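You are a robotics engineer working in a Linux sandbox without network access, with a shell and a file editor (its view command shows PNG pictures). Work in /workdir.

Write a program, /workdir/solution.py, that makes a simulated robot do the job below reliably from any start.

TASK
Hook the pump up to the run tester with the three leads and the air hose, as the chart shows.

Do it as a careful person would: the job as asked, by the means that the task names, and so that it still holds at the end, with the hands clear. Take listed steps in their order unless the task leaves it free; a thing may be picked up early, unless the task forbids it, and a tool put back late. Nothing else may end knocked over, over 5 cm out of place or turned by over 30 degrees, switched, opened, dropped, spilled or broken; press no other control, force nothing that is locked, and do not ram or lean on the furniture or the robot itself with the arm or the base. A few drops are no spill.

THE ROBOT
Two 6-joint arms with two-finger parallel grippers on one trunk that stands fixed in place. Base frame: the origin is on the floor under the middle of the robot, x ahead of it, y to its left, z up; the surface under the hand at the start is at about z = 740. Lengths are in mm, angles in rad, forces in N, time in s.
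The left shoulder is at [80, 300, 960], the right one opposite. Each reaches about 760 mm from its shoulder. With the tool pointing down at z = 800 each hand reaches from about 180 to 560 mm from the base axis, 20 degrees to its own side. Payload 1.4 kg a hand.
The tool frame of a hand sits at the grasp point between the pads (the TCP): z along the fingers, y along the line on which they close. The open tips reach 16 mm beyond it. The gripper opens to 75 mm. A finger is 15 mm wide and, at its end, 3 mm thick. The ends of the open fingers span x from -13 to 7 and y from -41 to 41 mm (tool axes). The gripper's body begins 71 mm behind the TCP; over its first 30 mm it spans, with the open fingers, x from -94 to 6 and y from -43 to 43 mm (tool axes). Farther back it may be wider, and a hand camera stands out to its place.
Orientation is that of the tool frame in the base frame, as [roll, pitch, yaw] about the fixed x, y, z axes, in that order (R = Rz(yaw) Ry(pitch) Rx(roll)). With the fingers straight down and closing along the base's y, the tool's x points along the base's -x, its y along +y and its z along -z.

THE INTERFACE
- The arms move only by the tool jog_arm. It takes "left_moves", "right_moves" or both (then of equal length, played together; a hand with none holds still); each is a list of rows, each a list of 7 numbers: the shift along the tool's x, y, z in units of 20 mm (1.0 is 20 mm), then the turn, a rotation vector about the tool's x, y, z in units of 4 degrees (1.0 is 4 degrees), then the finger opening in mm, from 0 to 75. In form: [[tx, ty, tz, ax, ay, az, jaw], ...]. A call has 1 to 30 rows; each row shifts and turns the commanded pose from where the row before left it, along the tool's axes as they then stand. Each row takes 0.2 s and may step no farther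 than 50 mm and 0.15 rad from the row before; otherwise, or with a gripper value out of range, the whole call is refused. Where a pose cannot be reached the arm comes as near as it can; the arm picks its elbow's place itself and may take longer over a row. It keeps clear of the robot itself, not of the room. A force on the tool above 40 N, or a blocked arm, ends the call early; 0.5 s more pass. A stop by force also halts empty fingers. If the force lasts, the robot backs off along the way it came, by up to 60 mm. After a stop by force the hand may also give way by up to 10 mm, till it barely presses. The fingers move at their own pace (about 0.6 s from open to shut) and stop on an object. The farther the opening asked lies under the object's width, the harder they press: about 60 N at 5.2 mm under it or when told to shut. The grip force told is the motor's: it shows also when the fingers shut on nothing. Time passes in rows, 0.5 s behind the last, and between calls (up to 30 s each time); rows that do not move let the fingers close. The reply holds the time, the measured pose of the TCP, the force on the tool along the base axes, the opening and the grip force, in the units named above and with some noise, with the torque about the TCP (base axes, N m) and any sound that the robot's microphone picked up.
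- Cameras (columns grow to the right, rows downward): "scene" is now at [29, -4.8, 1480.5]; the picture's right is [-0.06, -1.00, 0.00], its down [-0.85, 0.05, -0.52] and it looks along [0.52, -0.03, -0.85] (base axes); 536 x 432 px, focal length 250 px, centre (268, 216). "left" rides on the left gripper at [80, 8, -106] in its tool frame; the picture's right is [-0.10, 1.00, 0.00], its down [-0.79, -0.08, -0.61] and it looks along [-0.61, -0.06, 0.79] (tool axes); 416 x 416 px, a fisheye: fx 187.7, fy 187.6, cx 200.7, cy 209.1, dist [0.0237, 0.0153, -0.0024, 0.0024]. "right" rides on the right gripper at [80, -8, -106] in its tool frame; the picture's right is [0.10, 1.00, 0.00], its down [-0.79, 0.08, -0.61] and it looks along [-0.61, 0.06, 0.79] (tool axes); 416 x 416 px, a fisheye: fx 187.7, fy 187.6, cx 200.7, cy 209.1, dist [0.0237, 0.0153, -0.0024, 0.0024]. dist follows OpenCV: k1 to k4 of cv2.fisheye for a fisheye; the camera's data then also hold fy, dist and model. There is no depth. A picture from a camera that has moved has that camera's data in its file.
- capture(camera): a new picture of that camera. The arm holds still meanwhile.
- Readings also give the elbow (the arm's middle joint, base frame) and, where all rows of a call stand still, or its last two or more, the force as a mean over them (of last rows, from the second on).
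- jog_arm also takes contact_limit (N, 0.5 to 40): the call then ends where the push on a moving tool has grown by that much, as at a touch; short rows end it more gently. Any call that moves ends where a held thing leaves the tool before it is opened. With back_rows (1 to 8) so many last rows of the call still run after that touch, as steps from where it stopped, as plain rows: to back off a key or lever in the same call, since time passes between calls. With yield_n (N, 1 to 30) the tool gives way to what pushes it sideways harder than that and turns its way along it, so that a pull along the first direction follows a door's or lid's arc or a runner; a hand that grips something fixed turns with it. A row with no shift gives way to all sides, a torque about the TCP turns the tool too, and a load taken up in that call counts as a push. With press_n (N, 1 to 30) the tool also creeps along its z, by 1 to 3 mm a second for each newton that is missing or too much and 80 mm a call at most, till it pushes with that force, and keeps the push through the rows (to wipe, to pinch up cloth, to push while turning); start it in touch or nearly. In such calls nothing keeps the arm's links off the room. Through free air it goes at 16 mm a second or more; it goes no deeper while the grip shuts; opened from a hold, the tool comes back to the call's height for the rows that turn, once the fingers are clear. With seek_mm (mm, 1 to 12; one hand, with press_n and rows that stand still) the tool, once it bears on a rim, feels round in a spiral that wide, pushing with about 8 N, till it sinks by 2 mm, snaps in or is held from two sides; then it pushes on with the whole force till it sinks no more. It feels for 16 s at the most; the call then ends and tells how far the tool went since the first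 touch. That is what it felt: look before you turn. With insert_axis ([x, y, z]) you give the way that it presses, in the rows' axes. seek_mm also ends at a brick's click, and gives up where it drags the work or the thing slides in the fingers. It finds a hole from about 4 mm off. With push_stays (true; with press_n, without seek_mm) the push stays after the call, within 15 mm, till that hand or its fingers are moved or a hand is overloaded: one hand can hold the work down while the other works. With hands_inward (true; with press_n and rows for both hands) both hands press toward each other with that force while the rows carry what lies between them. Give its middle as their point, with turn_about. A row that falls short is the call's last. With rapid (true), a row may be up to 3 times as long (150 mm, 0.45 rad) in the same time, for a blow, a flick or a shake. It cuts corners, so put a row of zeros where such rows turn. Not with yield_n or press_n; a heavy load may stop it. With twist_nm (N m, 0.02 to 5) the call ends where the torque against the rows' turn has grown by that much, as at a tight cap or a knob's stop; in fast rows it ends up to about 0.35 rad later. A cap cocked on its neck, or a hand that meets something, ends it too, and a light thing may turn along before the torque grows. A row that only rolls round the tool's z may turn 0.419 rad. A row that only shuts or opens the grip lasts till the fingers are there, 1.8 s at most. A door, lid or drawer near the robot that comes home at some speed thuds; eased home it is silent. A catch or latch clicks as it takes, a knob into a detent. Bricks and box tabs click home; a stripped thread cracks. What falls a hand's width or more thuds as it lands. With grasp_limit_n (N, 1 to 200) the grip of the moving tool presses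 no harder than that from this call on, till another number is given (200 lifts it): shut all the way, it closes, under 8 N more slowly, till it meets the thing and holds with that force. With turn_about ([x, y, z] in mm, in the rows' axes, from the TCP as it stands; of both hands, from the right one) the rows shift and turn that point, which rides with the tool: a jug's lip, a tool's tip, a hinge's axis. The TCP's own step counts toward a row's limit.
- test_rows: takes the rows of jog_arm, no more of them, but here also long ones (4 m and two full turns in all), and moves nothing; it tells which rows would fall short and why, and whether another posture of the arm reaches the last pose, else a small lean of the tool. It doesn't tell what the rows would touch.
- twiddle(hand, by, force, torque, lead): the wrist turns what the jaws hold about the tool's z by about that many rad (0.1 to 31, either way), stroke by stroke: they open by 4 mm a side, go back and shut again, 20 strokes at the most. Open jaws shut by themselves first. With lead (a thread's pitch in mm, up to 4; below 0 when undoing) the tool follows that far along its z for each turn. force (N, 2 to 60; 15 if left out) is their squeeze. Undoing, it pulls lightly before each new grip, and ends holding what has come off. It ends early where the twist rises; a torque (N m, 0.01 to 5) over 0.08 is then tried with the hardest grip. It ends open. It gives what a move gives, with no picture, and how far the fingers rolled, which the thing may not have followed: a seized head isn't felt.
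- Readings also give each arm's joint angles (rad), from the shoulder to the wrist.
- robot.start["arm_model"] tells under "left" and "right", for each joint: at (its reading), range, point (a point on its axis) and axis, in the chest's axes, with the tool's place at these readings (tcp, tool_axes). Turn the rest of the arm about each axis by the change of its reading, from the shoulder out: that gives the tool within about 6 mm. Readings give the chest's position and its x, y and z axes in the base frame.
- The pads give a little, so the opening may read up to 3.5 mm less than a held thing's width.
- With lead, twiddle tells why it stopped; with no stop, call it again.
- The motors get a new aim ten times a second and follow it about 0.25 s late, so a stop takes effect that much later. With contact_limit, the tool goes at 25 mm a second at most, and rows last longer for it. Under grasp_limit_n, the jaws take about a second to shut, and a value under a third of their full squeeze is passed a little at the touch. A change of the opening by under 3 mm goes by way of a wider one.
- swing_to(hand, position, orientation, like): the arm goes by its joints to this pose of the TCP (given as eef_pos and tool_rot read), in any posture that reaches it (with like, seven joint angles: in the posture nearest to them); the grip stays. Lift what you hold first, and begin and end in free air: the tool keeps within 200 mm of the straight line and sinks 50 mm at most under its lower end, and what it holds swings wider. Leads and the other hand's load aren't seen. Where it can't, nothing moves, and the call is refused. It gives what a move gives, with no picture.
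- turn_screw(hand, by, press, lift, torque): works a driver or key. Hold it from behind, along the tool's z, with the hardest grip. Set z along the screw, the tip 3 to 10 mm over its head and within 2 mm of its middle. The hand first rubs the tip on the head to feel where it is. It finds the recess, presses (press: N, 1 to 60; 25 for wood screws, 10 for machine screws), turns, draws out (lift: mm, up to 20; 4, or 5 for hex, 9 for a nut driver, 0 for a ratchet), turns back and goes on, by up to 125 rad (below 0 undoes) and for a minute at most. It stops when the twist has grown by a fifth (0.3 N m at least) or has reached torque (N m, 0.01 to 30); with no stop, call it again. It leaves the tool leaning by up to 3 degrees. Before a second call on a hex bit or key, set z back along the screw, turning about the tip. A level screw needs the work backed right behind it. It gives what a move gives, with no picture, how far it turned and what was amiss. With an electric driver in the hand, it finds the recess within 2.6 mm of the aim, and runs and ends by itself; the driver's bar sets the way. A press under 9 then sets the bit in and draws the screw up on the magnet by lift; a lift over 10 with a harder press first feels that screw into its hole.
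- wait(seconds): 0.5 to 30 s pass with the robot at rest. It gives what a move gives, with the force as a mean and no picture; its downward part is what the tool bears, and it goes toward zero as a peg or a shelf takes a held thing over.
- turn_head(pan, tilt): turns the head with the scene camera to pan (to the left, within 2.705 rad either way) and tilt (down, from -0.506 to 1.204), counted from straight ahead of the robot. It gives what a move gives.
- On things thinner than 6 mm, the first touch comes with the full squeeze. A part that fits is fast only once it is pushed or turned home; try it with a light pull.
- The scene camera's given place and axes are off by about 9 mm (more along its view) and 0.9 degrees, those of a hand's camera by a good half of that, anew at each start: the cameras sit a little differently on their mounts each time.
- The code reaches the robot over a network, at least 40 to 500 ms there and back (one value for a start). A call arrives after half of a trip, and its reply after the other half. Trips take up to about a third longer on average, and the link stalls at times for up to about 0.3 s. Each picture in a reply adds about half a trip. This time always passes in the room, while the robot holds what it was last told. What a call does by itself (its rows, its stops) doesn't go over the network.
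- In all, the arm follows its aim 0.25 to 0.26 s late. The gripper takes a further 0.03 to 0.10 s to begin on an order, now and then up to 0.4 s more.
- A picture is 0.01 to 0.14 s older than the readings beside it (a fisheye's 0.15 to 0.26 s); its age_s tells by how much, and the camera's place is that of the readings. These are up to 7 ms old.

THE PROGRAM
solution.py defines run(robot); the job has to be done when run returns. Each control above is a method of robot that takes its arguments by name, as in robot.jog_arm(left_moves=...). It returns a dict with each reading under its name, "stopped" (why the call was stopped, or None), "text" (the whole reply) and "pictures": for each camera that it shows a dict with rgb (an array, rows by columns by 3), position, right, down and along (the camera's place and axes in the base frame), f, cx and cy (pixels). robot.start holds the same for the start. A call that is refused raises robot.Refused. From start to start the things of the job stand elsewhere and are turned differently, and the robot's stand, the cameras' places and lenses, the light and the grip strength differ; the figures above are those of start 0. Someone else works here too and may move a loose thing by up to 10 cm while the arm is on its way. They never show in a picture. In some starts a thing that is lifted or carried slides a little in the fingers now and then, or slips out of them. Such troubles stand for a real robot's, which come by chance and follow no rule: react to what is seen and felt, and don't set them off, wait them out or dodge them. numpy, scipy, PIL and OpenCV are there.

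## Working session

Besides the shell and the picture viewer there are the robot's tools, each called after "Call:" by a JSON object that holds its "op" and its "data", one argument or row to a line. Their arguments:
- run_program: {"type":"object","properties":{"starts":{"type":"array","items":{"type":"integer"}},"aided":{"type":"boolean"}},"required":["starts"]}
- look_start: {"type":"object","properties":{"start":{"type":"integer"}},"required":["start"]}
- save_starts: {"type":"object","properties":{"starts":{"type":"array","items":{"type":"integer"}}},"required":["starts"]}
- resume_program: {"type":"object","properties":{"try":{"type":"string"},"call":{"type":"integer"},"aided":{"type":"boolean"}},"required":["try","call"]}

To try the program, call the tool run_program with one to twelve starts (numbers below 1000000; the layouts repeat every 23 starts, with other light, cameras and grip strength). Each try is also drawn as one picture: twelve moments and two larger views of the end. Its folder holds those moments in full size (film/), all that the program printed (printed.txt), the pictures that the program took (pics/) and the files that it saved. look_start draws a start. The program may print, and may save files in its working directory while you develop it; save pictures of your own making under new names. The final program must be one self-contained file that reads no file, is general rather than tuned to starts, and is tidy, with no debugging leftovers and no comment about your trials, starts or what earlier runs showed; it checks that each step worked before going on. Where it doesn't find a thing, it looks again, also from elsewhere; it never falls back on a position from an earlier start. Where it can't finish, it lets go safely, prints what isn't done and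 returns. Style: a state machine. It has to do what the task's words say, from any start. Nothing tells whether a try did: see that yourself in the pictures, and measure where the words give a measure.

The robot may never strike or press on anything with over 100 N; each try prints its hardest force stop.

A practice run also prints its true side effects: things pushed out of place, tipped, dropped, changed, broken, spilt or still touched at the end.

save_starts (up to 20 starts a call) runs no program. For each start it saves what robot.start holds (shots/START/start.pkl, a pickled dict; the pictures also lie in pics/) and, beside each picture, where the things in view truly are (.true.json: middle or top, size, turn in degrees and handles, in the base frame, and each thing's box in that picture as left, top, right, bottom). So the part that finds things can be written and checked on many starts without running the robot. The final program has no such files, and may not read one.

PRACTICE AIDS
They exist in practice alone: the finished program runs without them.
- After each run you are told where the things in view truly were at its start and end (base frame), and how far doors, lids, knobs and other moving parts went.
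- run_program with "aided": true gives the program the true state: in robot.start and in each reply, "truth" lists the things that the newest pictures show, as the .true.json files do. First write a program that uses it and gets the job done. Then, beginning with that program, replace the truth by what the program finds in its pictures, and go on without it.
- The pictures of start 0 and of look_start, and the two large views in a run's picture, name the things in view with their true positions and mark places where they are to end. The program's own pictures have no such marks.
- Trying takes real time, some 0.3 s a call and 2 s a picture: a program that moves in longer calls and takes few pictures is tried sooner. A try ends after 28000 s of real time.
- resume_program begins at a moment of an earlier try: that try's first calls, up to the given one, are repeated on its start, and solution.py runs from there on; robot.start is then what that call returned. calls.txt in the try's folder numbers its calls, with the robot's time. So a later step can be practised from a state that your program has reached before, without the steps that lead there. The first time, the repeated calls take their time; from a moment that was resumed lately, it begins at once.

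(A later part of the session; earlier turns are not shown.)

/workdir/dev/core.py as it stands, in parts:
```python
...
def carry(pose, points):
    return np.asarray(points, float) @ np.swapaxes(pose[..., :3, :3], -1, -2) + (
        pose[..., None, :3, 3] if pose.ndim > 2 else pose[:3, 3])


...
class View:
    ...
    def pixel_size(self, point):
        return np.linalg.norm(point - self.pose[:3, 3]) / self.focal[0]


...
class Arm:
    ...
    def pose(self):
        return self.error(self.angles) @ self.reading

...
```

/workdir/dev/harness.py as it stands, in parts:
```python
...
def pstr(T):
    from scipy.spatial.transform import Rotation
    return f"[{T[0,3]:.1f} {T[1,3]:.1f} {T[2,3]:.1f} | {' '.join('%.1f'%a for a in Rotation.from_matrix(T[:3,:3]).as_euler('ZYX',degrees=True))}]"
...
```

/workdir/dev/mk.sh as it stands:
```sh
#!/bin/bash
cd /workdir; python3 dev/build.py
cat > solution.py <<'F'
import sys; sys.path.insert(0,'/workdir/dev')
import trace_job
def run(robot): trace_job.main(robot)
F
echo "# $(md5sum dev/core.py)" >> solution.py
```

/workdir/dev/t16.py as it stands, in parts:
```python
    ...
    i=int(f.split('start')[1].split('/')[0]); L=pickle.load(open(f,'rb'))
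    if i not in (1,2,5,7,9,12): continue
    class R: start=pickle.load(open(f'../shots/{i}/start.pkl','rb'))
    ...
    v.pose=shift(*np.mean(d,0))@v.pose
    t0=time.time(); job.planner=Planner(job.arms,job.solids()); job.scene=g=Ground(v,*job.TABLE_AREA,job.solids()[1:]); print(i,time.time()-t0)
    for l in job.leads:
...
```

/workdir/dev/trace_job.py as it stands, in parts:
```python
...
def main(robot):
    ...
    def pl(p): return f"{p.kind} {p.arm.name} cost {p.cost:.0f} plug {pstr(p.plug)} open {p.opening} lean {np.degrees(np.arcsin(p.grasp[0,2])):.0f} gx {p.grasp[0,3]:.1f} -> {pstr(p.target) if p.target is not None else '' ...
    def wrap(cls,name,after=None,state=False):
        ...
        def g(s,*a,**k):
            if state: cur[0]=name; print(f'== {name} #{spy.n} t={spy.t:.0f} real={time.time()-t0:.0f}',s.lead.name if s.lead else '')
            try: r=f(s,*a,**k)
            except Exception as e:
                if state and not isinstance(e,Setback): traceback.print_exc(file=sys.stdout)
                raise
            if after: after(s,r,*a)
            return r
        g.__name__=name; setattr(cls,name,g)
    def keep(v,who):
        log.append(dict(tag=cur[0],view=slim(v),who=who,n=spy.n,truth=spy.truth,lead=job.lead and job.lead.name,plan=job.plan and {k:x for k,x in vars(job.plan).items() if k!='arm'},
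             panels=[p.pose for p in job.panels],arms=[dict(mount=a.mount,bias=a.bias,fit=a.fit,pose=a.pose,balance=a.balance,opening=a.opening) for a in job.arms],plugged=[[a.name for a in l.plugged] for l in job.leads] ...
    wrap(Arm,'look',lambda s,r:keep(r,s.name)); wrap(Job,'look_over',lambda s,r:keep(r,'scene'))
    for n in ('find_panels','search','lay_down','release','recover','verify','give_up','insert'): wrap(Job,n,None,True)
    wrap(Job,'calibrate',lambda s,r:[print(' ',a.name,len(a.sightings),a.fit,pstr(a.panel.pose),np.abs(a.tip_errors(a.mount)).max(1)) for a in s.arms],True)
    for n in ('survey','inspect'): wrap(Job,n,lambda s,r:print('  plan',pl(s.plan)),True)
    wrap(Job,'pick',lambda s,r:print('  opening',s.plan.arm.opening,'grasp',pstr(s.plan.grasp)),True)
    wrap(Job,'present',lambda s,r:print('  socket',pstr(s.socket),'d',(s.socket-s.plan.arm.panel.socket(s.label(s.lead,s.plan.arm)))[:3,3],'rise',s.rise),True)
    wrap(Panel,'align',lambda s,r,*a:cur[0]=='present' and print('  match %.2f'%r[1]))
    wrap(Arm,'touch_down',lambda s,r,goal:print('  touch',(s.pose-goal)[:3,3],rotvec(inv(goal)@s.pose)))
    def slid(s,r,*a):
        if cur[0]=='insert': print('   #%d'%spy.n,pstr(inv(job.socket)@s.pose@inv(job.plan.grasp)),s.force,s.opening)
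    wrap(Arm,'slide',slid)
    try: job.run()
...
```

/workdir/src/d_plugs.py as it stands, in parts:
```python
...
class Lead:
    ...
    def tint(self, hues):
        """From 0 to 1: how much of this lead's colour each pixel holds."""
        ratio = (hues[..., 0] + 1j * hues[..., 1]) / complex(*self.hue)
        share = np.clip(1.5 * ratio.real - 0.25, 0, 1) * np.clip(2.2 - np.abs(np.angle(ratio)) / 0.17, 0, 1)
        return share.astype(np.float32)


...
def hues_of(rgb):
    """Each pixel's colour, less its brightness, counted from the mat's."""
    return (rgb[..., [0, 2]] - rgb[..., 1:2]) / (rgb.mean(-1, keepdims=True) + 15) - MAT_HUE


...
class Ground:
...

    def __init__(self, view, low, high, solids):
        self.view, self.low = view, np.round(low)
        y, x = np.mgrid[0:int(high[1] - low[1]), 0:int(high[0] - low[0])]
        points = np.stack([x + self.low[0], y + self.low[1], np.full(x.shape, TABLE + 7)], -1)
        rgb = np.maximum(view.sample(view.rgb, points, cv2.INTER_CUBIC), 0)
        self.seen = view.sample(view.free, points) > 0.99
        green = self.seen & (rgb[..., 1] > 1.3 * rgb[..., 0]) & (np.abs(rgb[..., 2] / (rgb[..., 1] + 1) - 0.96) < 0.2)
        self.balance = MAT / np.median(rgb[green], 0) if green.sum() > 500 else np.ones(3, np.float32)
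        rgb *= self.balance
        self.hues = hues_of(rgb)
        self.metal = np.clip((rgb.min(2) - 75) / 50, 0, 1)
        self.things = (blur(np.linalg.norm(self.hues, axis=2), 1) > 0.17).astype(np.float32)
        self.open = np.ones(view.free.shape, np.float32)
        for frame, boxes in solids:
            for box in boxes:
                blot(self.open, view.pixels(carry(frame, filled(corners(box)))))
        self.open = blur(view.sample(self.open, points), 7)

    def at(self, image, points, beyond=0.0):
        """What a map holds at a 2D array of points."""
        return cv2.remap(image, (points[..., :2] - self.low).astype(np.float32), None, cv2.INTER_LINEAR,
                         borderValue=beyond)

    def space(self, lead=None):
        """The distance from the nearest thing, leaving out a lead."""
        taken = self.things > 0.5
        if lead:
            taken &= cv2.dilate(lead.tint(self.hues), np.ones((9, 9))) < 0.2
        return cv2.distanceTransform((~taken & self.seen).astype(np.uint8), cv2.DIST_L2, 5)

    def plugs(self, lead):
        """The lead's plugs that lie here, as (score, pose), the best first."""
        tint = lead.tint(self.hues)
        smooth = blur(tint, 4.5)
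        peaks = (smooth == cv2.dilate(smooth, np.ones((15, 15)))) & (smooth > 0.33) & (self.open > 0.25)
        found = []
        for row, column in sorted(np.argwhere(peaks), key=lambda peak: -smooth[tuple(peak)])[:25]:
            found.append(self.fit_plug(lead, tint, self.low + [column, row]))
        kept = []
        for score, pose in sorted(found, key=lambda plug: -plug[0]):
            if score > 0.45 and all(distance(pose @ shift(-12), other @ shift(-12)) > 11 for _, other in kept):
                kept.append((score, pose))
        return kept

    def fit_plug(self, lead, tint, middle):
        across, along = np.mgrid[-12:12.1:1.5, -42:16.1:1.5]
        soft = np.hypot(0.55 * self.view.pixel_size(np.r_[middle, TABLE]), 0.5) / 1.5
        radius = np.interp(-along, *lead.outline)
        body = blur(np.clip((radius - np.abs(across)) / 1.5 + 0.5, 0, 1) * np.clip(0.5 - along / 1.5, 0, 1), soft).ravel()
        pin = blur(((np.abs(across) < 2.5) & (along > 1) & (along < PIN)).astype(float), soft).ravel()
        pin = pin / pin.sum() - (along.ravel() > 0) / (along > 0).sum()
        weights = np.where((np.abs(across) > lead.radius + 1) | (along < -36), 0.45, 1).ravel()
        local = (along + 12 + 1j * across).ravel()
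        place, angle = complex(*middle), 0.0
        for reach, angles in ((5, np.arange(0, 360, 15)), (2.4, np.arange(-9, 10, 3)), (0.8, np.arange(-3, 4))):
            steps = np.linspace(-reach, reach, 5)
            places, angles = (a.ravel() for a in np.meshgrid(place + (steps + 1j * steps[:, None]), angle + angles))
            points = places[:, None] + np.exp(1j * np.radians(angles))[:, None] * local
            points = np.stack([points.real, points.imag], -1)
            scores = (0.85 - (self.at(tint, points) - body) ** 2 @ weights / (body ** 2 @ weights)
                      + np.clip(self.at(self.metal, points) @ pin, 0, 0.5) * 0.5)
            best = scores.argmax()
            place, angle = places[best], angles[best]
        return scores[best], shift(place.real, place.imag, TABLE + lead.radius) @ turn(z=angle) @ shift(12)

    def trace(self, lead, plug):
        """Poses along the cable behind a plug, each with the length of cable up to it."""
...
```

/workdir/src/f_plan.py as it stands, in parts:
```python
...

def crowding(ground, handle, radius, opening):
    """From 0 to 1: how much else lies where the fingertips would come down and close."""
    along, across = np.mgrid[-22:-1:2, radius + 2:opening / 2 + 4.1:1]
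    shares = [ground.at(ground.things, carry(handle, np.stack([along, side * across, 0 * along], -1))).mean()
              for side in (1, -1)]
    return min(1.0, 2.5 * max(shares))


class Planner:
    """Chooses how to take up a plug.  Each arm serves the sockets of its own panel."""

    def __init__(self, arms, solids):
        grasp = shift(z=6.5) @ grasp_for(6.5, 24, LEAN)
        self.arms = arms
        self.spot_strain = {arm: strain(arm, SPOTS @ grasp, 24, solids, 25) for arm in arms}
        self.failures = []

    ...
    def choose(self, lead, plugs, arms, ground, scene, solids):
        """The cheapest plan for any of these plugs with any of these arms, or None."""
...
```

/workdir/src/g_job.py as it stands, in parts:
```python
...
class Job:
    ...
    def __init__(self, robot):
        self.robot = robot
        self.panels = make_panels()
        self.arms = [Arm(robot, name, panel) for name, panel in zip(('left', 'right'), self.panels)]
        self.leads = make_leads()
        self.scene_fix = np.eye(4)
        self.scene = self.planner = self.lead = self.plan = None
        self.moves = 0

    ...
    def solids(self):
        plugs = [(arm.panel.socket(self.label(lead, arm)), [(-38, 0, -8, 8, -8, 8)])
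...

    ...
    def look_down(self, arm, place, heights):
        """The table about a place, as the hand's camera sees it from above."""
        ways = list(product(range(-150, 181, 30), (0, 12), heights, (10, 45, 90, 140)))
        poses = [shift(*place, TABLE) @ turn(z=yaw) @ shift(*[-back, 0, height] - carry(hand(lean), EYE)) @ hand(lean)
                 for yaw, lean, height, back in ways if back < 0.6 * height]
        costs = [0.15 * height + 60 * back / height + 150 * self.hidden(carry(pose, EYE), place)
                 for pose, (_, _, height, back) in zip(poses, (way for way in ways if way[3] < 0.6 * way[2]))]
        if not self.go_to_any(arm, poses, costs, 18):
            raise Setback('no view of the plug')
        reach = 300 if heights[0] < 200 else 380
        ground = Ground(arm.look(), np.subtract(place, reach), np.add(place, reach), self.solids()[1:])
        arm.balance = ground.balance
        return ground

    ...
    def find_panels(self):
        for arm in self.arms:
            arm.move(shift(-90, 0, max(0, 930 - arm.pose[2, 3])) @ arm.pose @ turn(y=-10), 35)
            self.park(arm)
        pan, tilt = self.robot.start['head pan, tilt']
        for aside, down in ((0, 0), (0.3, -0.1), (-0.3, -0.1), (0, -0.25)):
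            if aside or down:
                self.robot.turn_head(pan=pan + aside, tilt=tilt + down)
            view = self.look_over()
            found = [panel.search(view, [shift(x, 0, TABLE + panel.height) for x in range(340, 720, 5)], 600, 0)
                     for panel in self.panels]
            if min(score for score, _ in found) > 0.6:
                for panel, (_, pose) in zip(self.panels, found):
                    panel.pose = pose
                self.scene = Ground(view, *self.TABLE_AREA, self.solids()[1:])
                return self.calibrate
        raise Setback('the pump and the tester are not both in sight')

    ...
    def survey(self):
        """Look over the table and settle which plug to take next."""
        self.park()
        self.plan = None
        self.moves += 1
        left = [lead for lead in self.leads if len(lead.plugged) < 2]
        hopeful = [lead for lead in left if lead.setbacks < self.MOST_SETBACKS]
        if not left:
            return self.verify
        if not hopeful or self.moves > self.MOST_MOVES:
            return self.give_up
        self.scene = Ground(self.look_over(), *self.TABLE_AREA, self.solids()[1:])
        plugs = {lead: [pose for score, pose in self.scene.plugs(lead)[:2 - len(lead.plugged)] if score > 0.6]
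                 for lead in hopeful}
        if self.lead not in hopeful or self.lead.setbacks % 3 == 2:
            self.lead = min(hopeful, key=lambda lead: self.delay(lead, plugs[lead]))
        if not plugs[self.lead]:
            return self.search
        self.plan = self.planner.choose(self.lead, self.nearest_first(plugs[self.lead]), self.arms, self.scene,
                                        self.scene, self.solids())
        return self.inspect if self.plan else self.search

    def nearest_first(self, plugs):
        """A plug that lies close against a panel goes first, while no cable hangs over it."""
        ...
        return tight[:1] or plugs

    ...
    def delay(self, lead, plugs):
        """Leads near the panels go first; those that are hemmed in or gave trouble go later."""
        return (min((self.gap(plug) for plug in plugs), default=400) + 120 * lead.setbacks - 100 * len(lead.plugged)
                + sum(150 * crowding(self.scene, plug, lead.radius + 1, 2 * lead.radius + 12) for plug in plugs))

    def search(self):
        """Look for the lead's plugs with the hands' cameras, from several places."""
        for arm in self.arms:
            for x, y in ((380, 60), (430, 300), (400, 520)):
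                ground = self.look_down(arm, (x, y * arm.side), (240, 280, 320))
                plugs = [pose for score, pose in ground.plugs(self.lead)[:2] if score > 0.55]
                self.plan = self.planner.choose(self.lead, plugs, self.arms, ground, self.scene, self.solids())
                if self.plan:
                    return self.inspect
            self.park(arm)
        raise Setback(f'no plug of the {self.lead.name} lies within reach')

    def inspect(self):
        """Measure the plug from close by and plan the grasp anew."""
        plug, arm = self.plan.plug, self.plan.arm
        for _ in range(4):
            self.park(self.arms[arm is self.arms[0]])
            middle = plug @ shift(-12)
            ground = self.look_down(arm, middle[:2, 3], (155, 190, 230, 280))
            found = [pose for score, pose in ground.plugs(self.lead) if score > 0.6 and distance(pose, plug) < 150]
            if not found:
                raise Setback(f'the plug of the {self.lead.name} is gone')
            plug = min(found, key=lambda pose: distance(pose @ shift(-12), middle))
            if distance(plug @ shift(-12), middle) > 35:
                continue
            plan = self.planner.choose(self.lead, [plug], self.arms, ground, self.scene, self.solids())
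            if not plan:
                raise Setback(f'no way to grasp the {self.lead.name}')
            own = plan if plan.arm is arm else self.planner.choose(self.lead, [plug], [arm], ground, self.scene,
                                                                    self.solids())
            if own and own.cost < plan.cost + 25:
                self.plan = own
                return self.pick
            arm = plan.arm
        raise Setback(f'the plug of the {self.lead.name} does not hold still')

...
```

```bash
cd /workdir && python3 - <<'E'
s=open('src/d_plugs.py').read()
s=s.replace("def __init__(self, view, low, high, solids):","def __init__(self, view, low, high, leads, solids):")
s=s.replace("        self.hues = hues_of(rgb)\n","        hues = hues_of(rgb)\n        self.tints = {lead: lead.tint(hues) for lead in leads}\n        self.cables = np.max(list(self.tints.values()), 0)\n")
s=s.replace("np.linalg.norm(self.hues, axis=2)","np.linalg.norm(hues, axis=2)").replace("lead.tint(self.hues)","self.tints[lead]")
s=s.replace("""    def plugs(self, lead):""","""    def crowding(self, handle, radius, opening):
        \"\"\"From 0 to 1: how much cable lies where the fingertips would come down and close.\"\"\"
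        near = radius + 1.5 + self.view.pixel_size(handle[:3, 3])
        along, across = np.mgrid[-22:-1:2, near:max(near, opening / 2 + 4) + 0.1:1]
        shares = [self.at(self.cables, carry(handle, np.stack([along, side * across, 0 * along], -1))).mean()
                  for side in (1, -1)]
        return min(1.0, 3 * max(shares))

    def plugs(self, lead):""")
s=s.replace("weights = np.where((np.abs(across) > lead.radius + 1) | (along < -36), 0.45, 1).ravel()","weights = np.where((np.abs(across) > lead.radius + 1) | (along < -36), 0.45, 1 + (along > 2)).ravel()")
open('src/d_plugs.py','w').write(s)
s=open('src/f_plan.py').read()
i=s.index('def crowding'); j=s.index('class Planner'); s=s[:i]+s[j:]
s=s.replace("crowding(ground, ","ground.crowding(")
open('src/f_plan.py','w').write(s)
s=open('src/g_job.py').read()
s=s.replace("crowding(self.scene, ","self.scene.crowding(").replace("*self.TABLE_AREA, self.solids()[1:]","*self.TABLE_AREA, self.leads, self.solids()[1:]").replace("np.add(place, reach), self.solids()[1:]","np.add(place, reach), self.leads, self.solids()[1:]")
s=s.replace("""        self.plan = self.planner.choose(self.lead, self.nearest_first(plugs[self.lead]), self.arms, self.scene,
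                                        self.scene, self.solids())
        return self.inspect if self.plan else self.search
""","""        self.aim_at(self.nearest_first(plugs[self.lead]), self.scene)
        return self.inspect

    def aim_at(self, plugs, ground):
        \"\"\"Settle the plug to look at closely, and the arm that looks.\"\"\"
        plan = self.planner.choose(self.lead, plugs, self.arms, ground, self.scene, self.solids())
        self.aim = (plan.plug, plan.arm) if plan else (plugs[0], self.arms[int(plugs[0][1, 3] < 0)])
""")
s=s.replace("""                self.plan = self.planner.choose(self.lead, plugs, self.arms, ground, self.scene, self.solids())
                if self.plan:
                    return self.inspect
""","""                if plugs:
                    self.aim_at(plugs, ground)
                    return self.inspect
""")
s=s.replace("plug, arm = self.plan.plug, self.plan.arm\n","plug, arm = self.aim\n").replace("self.scene = self.planner = self.lead = self.plan = None","self.scene = self.planner = self.lead = self.aim = self.plan = self.socket = None")
s=s.replace("lies within reach","is in sight")
open('src/g_job.py','w').write(s)
s=open('dev/trace_job.py').read()
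s=s.replace("for n in ('survey','inspect'): wrap(Job,n,lambda s,r:print('  plan',pl(s.plan)),True)","wrap(Job,'survey',lambda s,r:s.aim and print('  aim',s.lead.name,pstr(s.aim[0]),s.aim[1].name),True); wrap(Job,'inspect',lambda s,r:print('  plan',pl(s.plan)),True)")
open('dev/trace_job.py','w').write(s)
s=open('dev/t16.py').read()
s=s.replace("*job.TABLE_AREA,","*job.TABLE_AREA,job.leads,").replace("(1,2,5,7,9,12)","(1,2,7)")
s+="        if p is None: print([(a,b[:2,3].round().tolist()) for a,b in g.trace(l,job.nearest_first(P)[0])[1::3]],job.panels[1].pose[:2,3])\n"
open('dev/t16.py','w').write(s)
E
dev/mk.sh; cd dev; python3 t16.py
```

```text
1 2.727341413497925
   red lead 72 plug left cost 7 plug [407.3 216.2 746.5 | -99.0 0.0 0.0] h  lean 47 ->  0.4s
   blue lead 440 plug right cost 64 plug [344.1 -128.3 746.5 | 109.0 0.0 0.0] h  lean 47 ->  2.4s
   purple lead 166 move left cost 72 plug [500.3 386.4 746.5 | -83.0 0.0 0.0] h  lean 20 -> [362.0 350.0 746.5 | -60.0 0.0 0.0] 0.8s
   air hose 154 plug right cost -5 plug [330.7 27.2 748.0 | 104.0 0.0 0.0] h  lean 47 ->  0.3s
2 2.6174583435058594
   red lead 118 plug left cost -5 plug [359.9 143.6 746.5 | -98.0 0.0 0.0] h  lean 47 ->  0.4s
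   blue lead 21 None 0.4s
[(50, [526.0, -144.0])] [ 530. -118.]
   purple lead 162 plug left cost -4 plug [477.4 228.7 746.5 | -85.0 0.0 0.0] h  lean 47 ->  0.4s
   air hose 137 plug right cost -5 plug [347.5 -119.3 748.0 | 103.0 0.0 0.0] h  lean 47 ->  0.4s
7 2.451171636581421
   red lead 169 plug left cost 2 plug [353.1 197.1 746.5 | -100.0 0.0 0.0] h  lean 47 ->  0.3s
   blue lead 226 plug right cost -5 plug [309.9 -64.7 746.5 | 62.0 0.0 0.0] h  lean 47 ->  0.3s
   purple lead 38 move left cost 70 plug [479.0 322.6 746.5 | -124.0 0.0 0.0] h  lean 0 -> [446.0 455.0 746.5 | -60.0 0.0 0.0] 0.7s
   air hose 109 None 0.5s
[(50, [525.0, -118.0]), (74, [528.0, -141.0])] [530. -18.]
```

Call:
{"op": "run_program", "data": {
  "starts": [0,1,4],
  "aided": true
}}

```text
start 0: the program ran to its end; ended at 1694 s after 880 calls; force stops 1, the hardest at 40 N; side effects: none; picture: runs/011_start0/film.png
truly, at the start (base frame, mm): red test lead middle [414.0, 245.0, 743.0]; red plug middle [347.0, 119.0, 746.0], turned -19.0 degrees; red plug middle [388.0, 105.0, 746.0], turned -19.0 degrees; blue test lead middle [329.0, -387.0, 743.0]; blue plug middle [328.0, -244.0, 746.0], turned -8.0 degrees; blue plug middle [372.0, -251.0, 746.0], turned -10.0 degrees; purple test lead middle [516.0, 383.0, 743.0]; purple plug middle [567.0, 249.0, 746.0], turned 30.0 degrees; purple plug middle [605.0, 270.0, 746.0], turned 30.0 degrees; yellow air hose middle [362.0, -301.0, 745.0]; hose plug middle [352.0, -159.0, 747.0], turned -3.0 degrees; hose plug middle [396.0, -162.0, 747.0], turned -3.0 degrees; finished twin pump middle [587.0, 72.0, 859.0], turned -90.0 degrees; hook-up chart middle [791.0, -92.0, 948.0], turned -88.0 degrees
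truly, at the end (base frame, mm): red test lead middle [447.0, 67.0, 767.0]; red plug middle [467.0, -56.0, 748.0], turned -42.0 degrees; red plug middle [519.0, 122.0, 802.0], turned -94.0 degrees; blue test lead middle [327.0, -134.0, 770.0]; blue plug middle [214.0, -145.0, 698.0], turned 17.0 degrees; blue plug middle [518.0, -240.0, 802.0], turned -91.0 degrees; purple test lead middle [338.0, 3.0, 744.0]; purple plug middle [476.0, 47.0, 746.0], turned 106.0 degrees; purple plug middle [467.0, 22.0, 746.0], turned 120.0 degrees; yellow air hose middle [401.0, -138.0, 770.0]; hose plug middle [518.0, -287.0, 802.0], turned -90.0 degrees; hose plug middle [515.0, -2.0, 748.0], turned 119.0 degrees
real 3572 calls 880 pics 99 plugged [1, 1, 0, 1] setbacks [5, 5, 5, 6] moves 36

start 1: the program ran to its end; ended at 2363 s after 1117 calls; force stops 0; side effects: none; picture: runs/011_start1/film.png
truly, at the start (base frame, mm): red test lead middle [458.0, 363.0, 743.0]; red plug middle [410.0, 228.0, 746.0], turned -11.0 degrees; red plug middle [453.0, 220.0, 746.0], turned -11.0 degrees; blue test lead middle [412.0, -260.0, 743.0]; blue plug middle [344.0, -134.0, 746.0], turned 19.0 degrees; blue plug middle [386.0, -120.0, 746.0], turned 19.0 degrees; purple test lead middle [467.0, 535.0, 743.0]; purple plug middle [459.0, 392.0, 746.0], turned 1.0 degrees; purple plug middle [503.0, 396.0, 746.0], turned 6.0 degrees; yellow air hose middle [382.0, -113.0, 745.0]; hose plug middle [331.0, 21.0, 747.0], turned 12.0 degrees; hose plug middle [374.0, 30.0, 747.0], turned 12.0 degrees; finished twin pump middle [587.0, 272.0, 859.0], turned -90.0 degrees; hook-up chart middle [788.0, 231.0, 948.0], turned -90.0 degrees
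truly, at the end (base frame, mm): red test lead middle [430.0, 165.0, 771.0]; red plug middle [519.0, -4.0, 802.0], turned -89.0 degrees; red plug middle [518.0, 322.0, 802.0], turned 113.0 degrees; blue test lead middle [319.0, -42.0, 754.0]; blue plug middle [449.0, -88.0, 751.0], turned -107.0 degrees; blue plug middle [421.0, -39.0, 748.0], turned -90.0 degrees; purple test lead middle [381.0, 244.0, 757.0]; purple plug middle [451.0, 143.0, 746.0], turned 70.0 degrees; purple plug middle [518.0, 266.0, 802.0], turned 90.0 degrees; yellow air hose middle [378.0, -102.0, 765.0]; hose plug middle [506.0, -84.0, 749.0], turned 135.0 degrees; hose plug middle [519.0, -88.0, 801.0], turned -86.0 degrees; head gasket middle [455.0, -770.0, 758.0], turned -90.0 degrees
real 5256 calls 1117 pics 129 plugged [2, 0, 1, 1] setbacks [5, 9, 9, 9] moves 52

start 4: the program ran to its end; ended at 1487 s after 715 calls; force stops 3, the hardest at 40 N; side effects: none; picture: runs/011_start4/film.png
truly, at the start (base frame, mm): red test lead middle [351.0, 255.0, 743.0]; red plug middle [331.0, 128.0, 746.0], turned -22.0 degrees; red plug middle [372.0, 111.0, 746.0], turned -22.0 degrees; blue test lead middle [302.0, -324.0, 743.0]; blue plug middle [250.0, -190.0, 746.0], turned 14.0 degrees; blue plug middle [294.0, -181.0, 746.0], turned 11.0 degrees; purple test lead middle [403.0, 365.0, 743.0]; purple plug middle [371.0, 225.0, 746.0], turned -4.0 degrees; purple plug middle [415.0, 222.0, 746.0], turned -4.0 degrees; yellow air hose middle [306.0, -252.0, 746.0]; hose plug middle [289.0, -109.0, 747.0], turned -5.0 degrees; hose plug middle [335.0, -114.0, 747.0], turned -2.0 degrees; finished twin pump middle [537.0, 122.0, 859.0], turned -90.0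 degrees; hook-up chart middle [784.0, -67.0, 948.0], turned -93.0 degrees
truly, at the end (base frame, mm): red test lead middle [406.0, -7.0, 770.0]; red plug middle [469.0, 172.0, 802.0], turned 92.0 degrees; red plug middle [469.0, -154.0, 802.0], turned 91.0 degrees; blue test lead middle [401.0, -56.0, 771.0]; blue plug middle [468.0, 144.0, 802.0], turned -89.0 degrees; blue plug middle [468.0, -190.0, 802.0], turned 89.0 degrees; purple test lead middle [374.0, -8.0, 776.0]; purple plug middle [469.0, 116.0, 802.0], turned 91.0 degrees; purple plug middle [468.0, -118.0, 802.0], turned -90.0 degrees; yellow air hose middle [321.0, -164.0, 771.0]; hose plug middle [468.0, -238.0, 801.0], turned -87.0 degrees; hose plug middle [353.0, -152.0, 748.0], turned 150.0 degrees
real 2623 calls 715 pics 87 plugged [2, 2, 2, 1] setbacks [2, 0, 1, 7] moves 28
```

```bash
cd /workdir; grep -v "^   #\|^   <" runs/011_start4/out.txt | cut -c1-190 | grep -v "^== \(survey\|lay_down\|release\|inspect\|pick\|present\|recover\)\|aim\|match" | head -120
```

```text
== find_panels #0 t=0 real=0 
== calibrate #5 t=10 real=12 
  left 7 [-0.1  0.   0.2 -1.5  1.4  1.9  2.8 -1.9  3.   0.  -0.2  0.1  1.7] [485.9 175.7 798.8 | -0.1 0.0 0.0] [0.2 0.1 0.2 0.1 0.4 0.3]
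  right 7 [ -0.1  -0.4   0.2  -0.8  -0.1   0.7  -1.2  -6.7 -10.8  -0.3  -0.   -0.5   2.1] [483.9 -117.7 800.1 | 0.0 0.0 0.0] [0.5 0.  0.2 0.4 0.3 0.3]
  plan plug left cost -5 plug [374.1 104.6 746.5 | -112.0 0.0 0.0] open 24.0 lean 47 gx -23.7 -> 
pick: stopped in row 2 (left hand): the arm was blocked; the commanded pose is now the measured one
  plan plug left cost -1 plug [329.3 118.0 746.5 | -113.0 0.0 0.0] open 24.0 lean 47 gx -23.7 -> 
  touch [-1.8  1.1 -0.8] [ 0.1 -0.7 -0.5]
  opening 10.7 grasp [-25.0 0.0 9.5 | 180.0 47.4 180.0]
  socket [484.3 176.3 800.0 | -0.1 0.0 0.0] d [-1.6  0.6  1.2] rise -1.75
== insert #75 t=158 real=201 red lead
  plan move left cost 36 plug [374.5 104.4 746.5 | -113.0 0.0 0.0] open 21.0 lean 0 gx -12.0 -> [390.0 0.0 746.5 | -30.0 0.0 0.0]
  touch [ 1.1  0.6 -0.4] [ 0.5  0.1 -0. ]
  opening 10.7 grasp [-12.0 0.0 9.5 | 180.0 0.0 180.0]
  touch [-0.7  0.2  1.8] [0.1 0.6 0.2]
  plan move right cost 31 plug [384.3 -8.2 746.5 | -55.0 0.0 0.0] open 21.0 lean 20 gx -17.5 -> [390.0 -70.0 746.5 | -30.0 0.0 0.0]
  touch [ 1.3 -0.4  5. ] [ 0.   0.1 -0.3]
  opening 11.0 grasp [-17.5 0.0 11.3 | -0.0 -20.0 180.0]
  touch [ 1.9 -1.1  3.8] [-0.4  1.4 -0.4]
  plan move right cost 31 plug [384.4 -79.6 746.5 | -58.0 0.0 0.0] open 21.0 lean 20 gx -17.5 -> [418.0 -175.0 746.5 | -60.0 0.0 0.0]
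  touch [ 0.3 -0.5  3.3] [-0.1 -0.  -0.3]
  opening 11.1 grasp [-17.5 0.0 11.3 | -0.0 -20.0 180.0]
  touch [0.9 0.2 2.9] [-0.2  0.2 -0.3]
  plan move right cost 31 plug [411.1 -174.6 746.5 | -80.0 0.0 0.0] open 21.0 lean 0 gx -12.0 -> [390.0 -245.0 746.5 | -60.0 0.0 0.0]
  touch [0.9 0.2 2.7] [-0.4  0.2 -0.1]
  opening 10.7 grasp [-12.0 0.0 9.5 | -0.0 0.0 180.0]
  touch [2.1 0.6 1.8] [ 0.4  0.2 -0.2]
  plan move right cost 39 plug [380.6 -235.4 746.5 | -94.0 0.0 0.0] open 21.0 lean 20 gx -17.5 -> [446.0 -35.0 746.5 | -30.0 0.0 0.0]
  touch [-1.3  0.1  1.9] [-0.   0.2 -0.2]
  opening 11.0 grasp [-17.5 0.0 11.3 | -0.0 -20.0 180.0]
  touch [-2.4  1.3  3.8] [-0.3  0.3 -0.4]
  plan plug right cost -6 plug [453.6 -35.3 746.5 | -9.0 0.0 0.0] open 24.0 lean 47 gx -23.7 -> 
  touch [ 0.8 -0.5  3.6] [ 0.5 -0.3  0.1]
  opening 10.9 grasp [-23.0 0.0 9.5 | 180.0 47.2 180.0]
  socket [483.7 -153.8 802.2 | 0.0 0.0 0.0] d [-0.2 -0.1  2.1] rise 1.75
== insert #189 t=415 real=579 red lead
insert: the plug does not go home
  touch [-0.4 -0.6  1.7] [0.1 0.3 0.1]
  plan plug left cost 1 plug [371.6 215.1 746.5 | -95.0 0.0 0.0] open 24.0 lean 47 gx -23.7 -> 
  touch [ 0.7  1.4 -0.2] [-0.2  0.2 -0.3]
  opening 10.6 grasp [-24.6 0.0 9.6 | 180.0 46.8 180.0]
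  socket [484.8 120.6 800.6 | -0.1 0.0 0.0] d [-0.9  0.6  1.3] rise -2.0
== insert #256 t=530 real=810 purple lead
  plan move left cost 39 plug [450.3 226.3 746.5 | -8.0 0.0 0.0] open 21.0 lean 47 gx -23.7 -> [446.0 0.0 746.5 | 0.0 0.0 0.0]
  touch [ 4.6 -0.5 -1.9] [-0.1 -1.2 -0.2]
  opening 10.5 grasp [-23.7 0.0 9.5 | 180.0 47.0 180.0]
  touch [ 0.7 -1.2  1. ] [-0.  -0.5  0.4]
  plan move left cost 32 plug [442.9 -4.9 746.5 | -9.0 0.0 0.0] open 21.0 lean 47 gx -23.7 -> [446.0 -70.0 746.5 | -30.0 0.0 0.0]
  touch [ 1.8 -0.4  1. ] [-0.1 -0.3 -0.1]
  opening 11.0 grasp [-23.7 0.0 9.5 | 180.0 47.0 180.0]
  touch [ 3.  -5.8  1.7] [ 0.5 -1.4 -0.1]
  plan move left cost 33 plug [445.6 -75.1 746.5 | -40.0 0.0 0.0] open 21.0 lean 47 gx -23.7 -> [418.0 -175.0 746.5 | -30.0 0.0 0.0]
  touch [ 1.5 -1.   1.8] [-0.1 -0.5 -0.1]
  opening 11.6 grasp [-23.7 0.0 9.5 | 180.0 47.0 180.0]
  touch [ 3.2 -1.1  4.1] [-0.  -0.4  0. ]
  plan plug right cost -5 plug [410.5 -180.9 746.5 | -43.0 0.0 0.0] open 24.0 lean 47 gx -23.7 -> 
  touch [ 0.5 -0.   1.3] [-0.2 -0.1  0. ]
  opening 11.0 grasp [-23.3 0.0 9.5 | 180.0 47.2 180.0]
  socket [483.4 -117.0 802.2 | 0.0 0.0 0.0] d [-0.6  0.7  2.1] rise -3.0
== insert #335 t=712 real=1079 purple lead
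insert: the plug does not go home
  touch [7.2 1.  0.4] [-0.7 -2.   1. ]
  plan plug right cost -6 plug [413.8 -251.9 746.5 | -63.0 0.0 0.0] open 24.0 lean 47 gx -23.7 -> 
  touch [0.4 0.2 0.8] [ 0.1 -0.3 -0.4]
  opening 10.8 grasp [-23.8 0.0 9.5 | 180.0 47.3 180.0]
  socket [483.5 -117.0 802.5 | 0.0 0.0 0.0] d [-0.4  0.7  2.4] rise -3.25
== insert #417 t=856 real=1367 purple lead
  plan plug right cost -5 plug [290.6 -93.6 748.0 | 85.0 0.0 0.0] open 27 lean 47 gx -23.7 -> 
  touch [ 2.9  0.9 -0.8] [ 0.3 -0.4 -0.2]
  opening 13.7 grasp [-22.4 0.0 8.0 | 180.0 47.6 180.0]
  socket [483.6 -237.9 799.2 | 0.0 0.0 0.0] d [-0.5 -0.5  1.3] rise -4.5
== insert #477 t=962 real=1538 air hose
  plan move right cost 38 plug [336.0 -98.6 748.0 | 88.0 0.0 0.0] open 24 lean 25 gx -18.8 -> [418.0 0.0 748.0 | 30.0 0.0 0.0]
  touch [ 1.   1.9 -0.5] [-0.1 -0.2 -0.1]
  opening 13.9 grasp [-18.8 0.0 9.5 | 180.0 25.0 180.0]
  touch [ 4.9 -7.4  1.2] [ 2.6  0.4 -0. ]
inspect: the plug of the air hose is gone
inspect: the plug of the air hose is gone
  plan plug right cost -6 plug [424.9 -114.0 746.5 | -5.0 0.0 0.0] open 24.0 lean 47 gx -23.7 -> 
  touch [ 0.1  1.5 -0.8] [-0.3 -0.3 -0.1]
  opening 11.2 grasp [-23.9 0.0 9.5 | 180.0 47.0 180.0]
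  socket [483.0 -153.8 800.0 | 0.0 0.0 0.0] d [-0.6 -0.2  2.1] rise -2.75
== insert #535 t=1081 real=1747 red lead
  plan pull left cost 137 plug [416.0 -38.9 748.0 | 64.0 0.0 0.0] open 21.0 lean -25 gx -5.2 -> [334.0 175.0 743.5 | 60.0 0.0 0.0]
  touch [ 2.2  1.7 10.9] [-0.2 -0.1 -0.1]
pick: the fingers came down on something
  plan move left cost 169 plug [416.0 -39.1 748.0 | 64.0 0.0 0.0] open 24 lean 0 gx -12.0 -> [390.0 175.0 748.0 | 60.0 0.0 0.0]
  touch [ 3.2 -9.9 10.5] [-2.  -1.   0.5]
pick: the fingers came down on something
  plan pull left cost 182 plug [415.4 -48.4 748.0 | 62.0 0.0 0.0] open 21.0 lean -25 gx -5.2 -> [362.0 175.0 743.5 | 60.0 0.0 0.0]
  touch [ 0.7 -0.9 15.2] [-0.2 -0.1 -0. ]
pick: the fingers came down on something
  plan plug right cost 18 plug [292.3 -166.1 746.5 | 103.0 0.0 0.0] open 24.0 lean 47 gx -23.7 -> 
  touch [1.2 4.5 2.7] [ 0.4 -2.   0.6]
  opening 10.9 grasp [-19.6 0.0 9.3 | 180.0 49.1 180.0]
  socket [482.8 -190.1 800.1 | 0.0 0.0 0.0] d [-1.1 -0.4  2. ] rise -6.25
== insert #609 t=1246 real=1998 blue lead
  plan move right cost 42 plug [248.3 -173.0 746.5 | 81.0 0.0 0.0] open 21.0 lean 0 gx -12.0 -> [334.0 -140.0 746.5 | -60.0 0.0 0.0]
  touch [-1.3 -1.4 -0.4] [-0.   0.1  0.2]
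  opening 11.0 grasp [-12.0 0.0 9.5 | 180.0 0.0 180.0]
  touch [3.  1.5 0.2] [-0.2 -0.   0.5]
  plan plug left cost -5 plug [344.2 -138.6 746.5 | -57.0 0.0 0.0] open 24.0 lean 47 gx -23.7 -> 
  touch [ 1.5 -1.8  3.1] [ 0.2 -0.9  0.1]
  opening 11.3 grasp [-21.4 0.0 9.4 | 180.0 47.8 180.0]
  socket [485.6 148.4 800.7 | -0.1 0.0 0.0] d [-0.4  0.4  1.2] rise -1.5
== insert #654 t=1341 real=2146 blue lead
  plan move right cost 93 plug [402.5 -100.5 748.0 | 68.0 0.0 0.0] open 24 lean 25 gx -18.8 -> [390.0 175.0 748.0 | 60.0 0.0 0.0]
  touch [23.5 14.4  7.6] [ 3.2 -4.7 -2.2]
pick: the fingers came down on something
  plan pull right cost 191 plug [411.8 -103.9 748.0 | 59.0 0.0 0.0] open 21.0 lean 0 gx -12.0 -> [390.0 -280.0 743.5 | -60.0 0.0 0.0]
  touch [ 1.6 -0.   1.1] [ 0.3 -0.4  0.2]
  opening 4.3 grasp [-12.0 0.0 12.5 | 180.0 0.0 180.0]
  touch [10.4 24.2  3.2] [-5.3  4.8 -1.1]
  plan pull right cost 146 plug [453.0 -209.0 748.0 | 42.0 0.0 0.0] open 21.0 lean 0 gx -12.0 -> [334.0 70.0 743.5 | -60.0 0.0 0.0]
  touch [-2.4  0.1 -0.8] [ 0.4  0.5 -0.2]
  opening 4.8 grasp [-12.0 0.0 12.5 | 180.0 0.0 180.0]
lay_down: the arm fell short
recover: the arm fell short
== give_up #709 t=1476 real=2570 air hose
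  touch [-0.2  3.9 37.7] [-0.4  2.   0.8]
```

```bash
cd /workdir; for i in 0 1; do grep "^[a-z_]*: \|Error\|Not done" runs/011_start$i/out.txt | cut -c1-150 | uniq -c; grep -A3 "== calibrate" runs/011_start$i/out.txt; done; grep -h "^   <" runs/011_start*/out.txt | sed 's/^   < [0-9]* //; s/row [0-9]*/row N/' | cut -c1-230 | sort | uniq -c | sort -rn | head -20
```

```text
      1 insert: the plug does not go home
      1 inspect: the plug of the purple lead is gone
      1 lay_down: stopped in row 2 (right hand): the held thing left the tool; the commanded pose is now the measured one
      4 inspect: no view of the plug
      2 pick: the fingers came down on something
      3 inspect: the plug of the purple lead is gone
      3 insert: the plug does not go home
      2 inspect: the plug of the red lead is gone
      2 insert: the plug does not go home
      1 inspect: no view of the plug
      1 lay_down: the arm fell short
      1 recover: the arm fell short
      1 Not done: the red lead is not in LINE.
      1 Not done: the blue lead is not in U2.
      1 Not done: the purple lead is not in Z2.
      1 Not done: the purple lead is not in START.
      1 Not done: the air hose is not in OUT.
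== calibrate #5 t=8 real=11 
  left 6 [ 0.   0.2  0.3  0.4  0.6  0.2  0.3 -8.6  9.4 -0.9  0.1  0.1  2.9] [530.7 121.5 800.8 | 0.0 0.0 0.0] [0.2 0.4 0.2 0.1 0.3 0.5]
  right 7 [ 0.1 -0.1  0.1  3.2  0.1  0.7 -3.3 -1.1  5.2 -0.2  0.3 -0.   1.6] [516.8 -166.6 801.6 | -0.1 0.0 0.0] [0.3 0.1 0.2 0.2 0.1 0.7]
== survey #47 t=85 real=108 
      1 insert: the plug does not go home
      1 inspect: no view of the plug
      1 insert: the plug does not go home
      1 inspect: no view of the plug
      2 insert: the plug does not go home
      3 inspect: no view of the plug
      2 insert: the plug does not go home
      1 inspect: the plug of the red lead does not hold still
      1 insert: the plug does not go home
      5 inspect: no view of the plug
      2 inspect: the plug of the air hose is gone
      3 inspect: no view of the plug
      3 inspect: the plug of the air hose is gone
      1 insert: the plug does not go home
      2 pick: the fingers shut to 0.0 mm
      1 inspect: no view of the plug
      1 pick: the fingers shut to 0.0 mm
      1 inspect: the plug of the air hose is gone
      1 Not done: the blue lead is not in U2.
      1 Not done: the blue lead is not in NEUTRAL.
      1 Not done: the purple lead is not in START.
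      1 Not done: the air hose is not in OUT.
== calibrate #5 t=9 real=11 
  left 7 [-0.1 -0.5  0.2 -3.4 -0.6  3.8  2.8 -3.6  5.3 -0.3  0.2  0.4  2.7] [545.4 317.5 799.8 | -0.1 0.0 0.0] [0.2 0.4 0.1 0.1 0.4 0.2]
  right 6 [-0.5 -0.2  0.7  0.6 -1.8  0.   2.7 -2.7  3.7 -0.3  0.1 -0.4  1.4] [524.3 35.0 801.1 | 0.2 0.0 0.0] [0.2 0.2 0.8 0.4 0.2 1.1]
== survey #47 t=88 real=111 
    597 jog_arm {} ['stops so far: 1, the hardest at 40 N']
    281 jog_arm {} ['stops so far: 1']
    181 jog_arm {} ['stops so far: 4, the hardest at 40 N']
     40 jog_arm {} ['stops so far: 2, the hardest at 40 N']
     35 jog_arm {'contact_limit': 7} ["stopped in row N (right hand): the force on the tool changed by as much as was asked; the commanded pose now lies on the row's line, as far along as the tool got"]
     26 jog_arm {'contact_limit': 7} ['stops so far: 1, the hardest at 40 N', "stopped in row N (right hand): the force on the tool changed by as much as was asked; the commanded pose now lies on the row's line, as far along as the tool g
     25 jog_arm {} ['stops so far: 3, the hardest at 40 N']
     23 jog_arm {'contact_limit': 7} ["stopped in row N (left hand): the force on the tool changed by as much as was asked; the commanded pose now lies on the row's line, as far along as the tool got"]
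     19 jog_arm {'contact_limit': 7} ['stops so far: 1, the hardest at 40 N', "stopped in row N (left hand): the force on the tool changed by as much as was asked; the commanded pose now lies on the row's line, as far along as the tool go
     17 jog_arm {'contact_limit': 7} ['stops so far: 4, the hardest at 40 N', "stopped in row N (right hand): the force on the tool changed by as much as was asked; the commanded pose now lies on the row's line, as far along as the tool g
     13 jog_arm {'contact_limit': 7} ['stops so far: 1', "stopped in row N (right hand): the force on the tool changed by as much as was asked; the commanded pose now lies on the row's line, as far along as the tool got"]
     12 jog_arm {'contact_limit': 7} ['stops so far: 1', "stopped in row N (left hand): the force on the tool changed by as much as was asked; the commanded pose now lies on the row's line, as far along as the tool got"]
     10 jog_arm {'contact_limit': 7} ['stops so far: 4, the hardest at 40 N', "stopped in row N (left hand): the force on the tool changed by as much as was asked; the commanded pose now lies on the row's line, as far along as the tool go
      6 jog_arm {} ['heard: snap']
      4 jog_arm {} ['heard: snap', 'stops so far: 4, the hardest at 40 N']
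      4 jog_arm {} ['heard: snap', 'stops so far: 1, the hardest at 40 N']
      2 jog_arm {} ['the left forearm leant on something, up to 6 N', 'stops so far: 1']
      2 jog_arm {} ['heard: snap', 'stops so far: 1']
      2 jog_arm {} ['heard: pop']
      2 jog_arm {'contact_limit': 7} ['stops so far: 2, the hardest at 40 N', "stopped in row N (right hand): the force on the tool changed by as much as was asked; the commanded pose now lies on the row's line, as far along as the tool g
```

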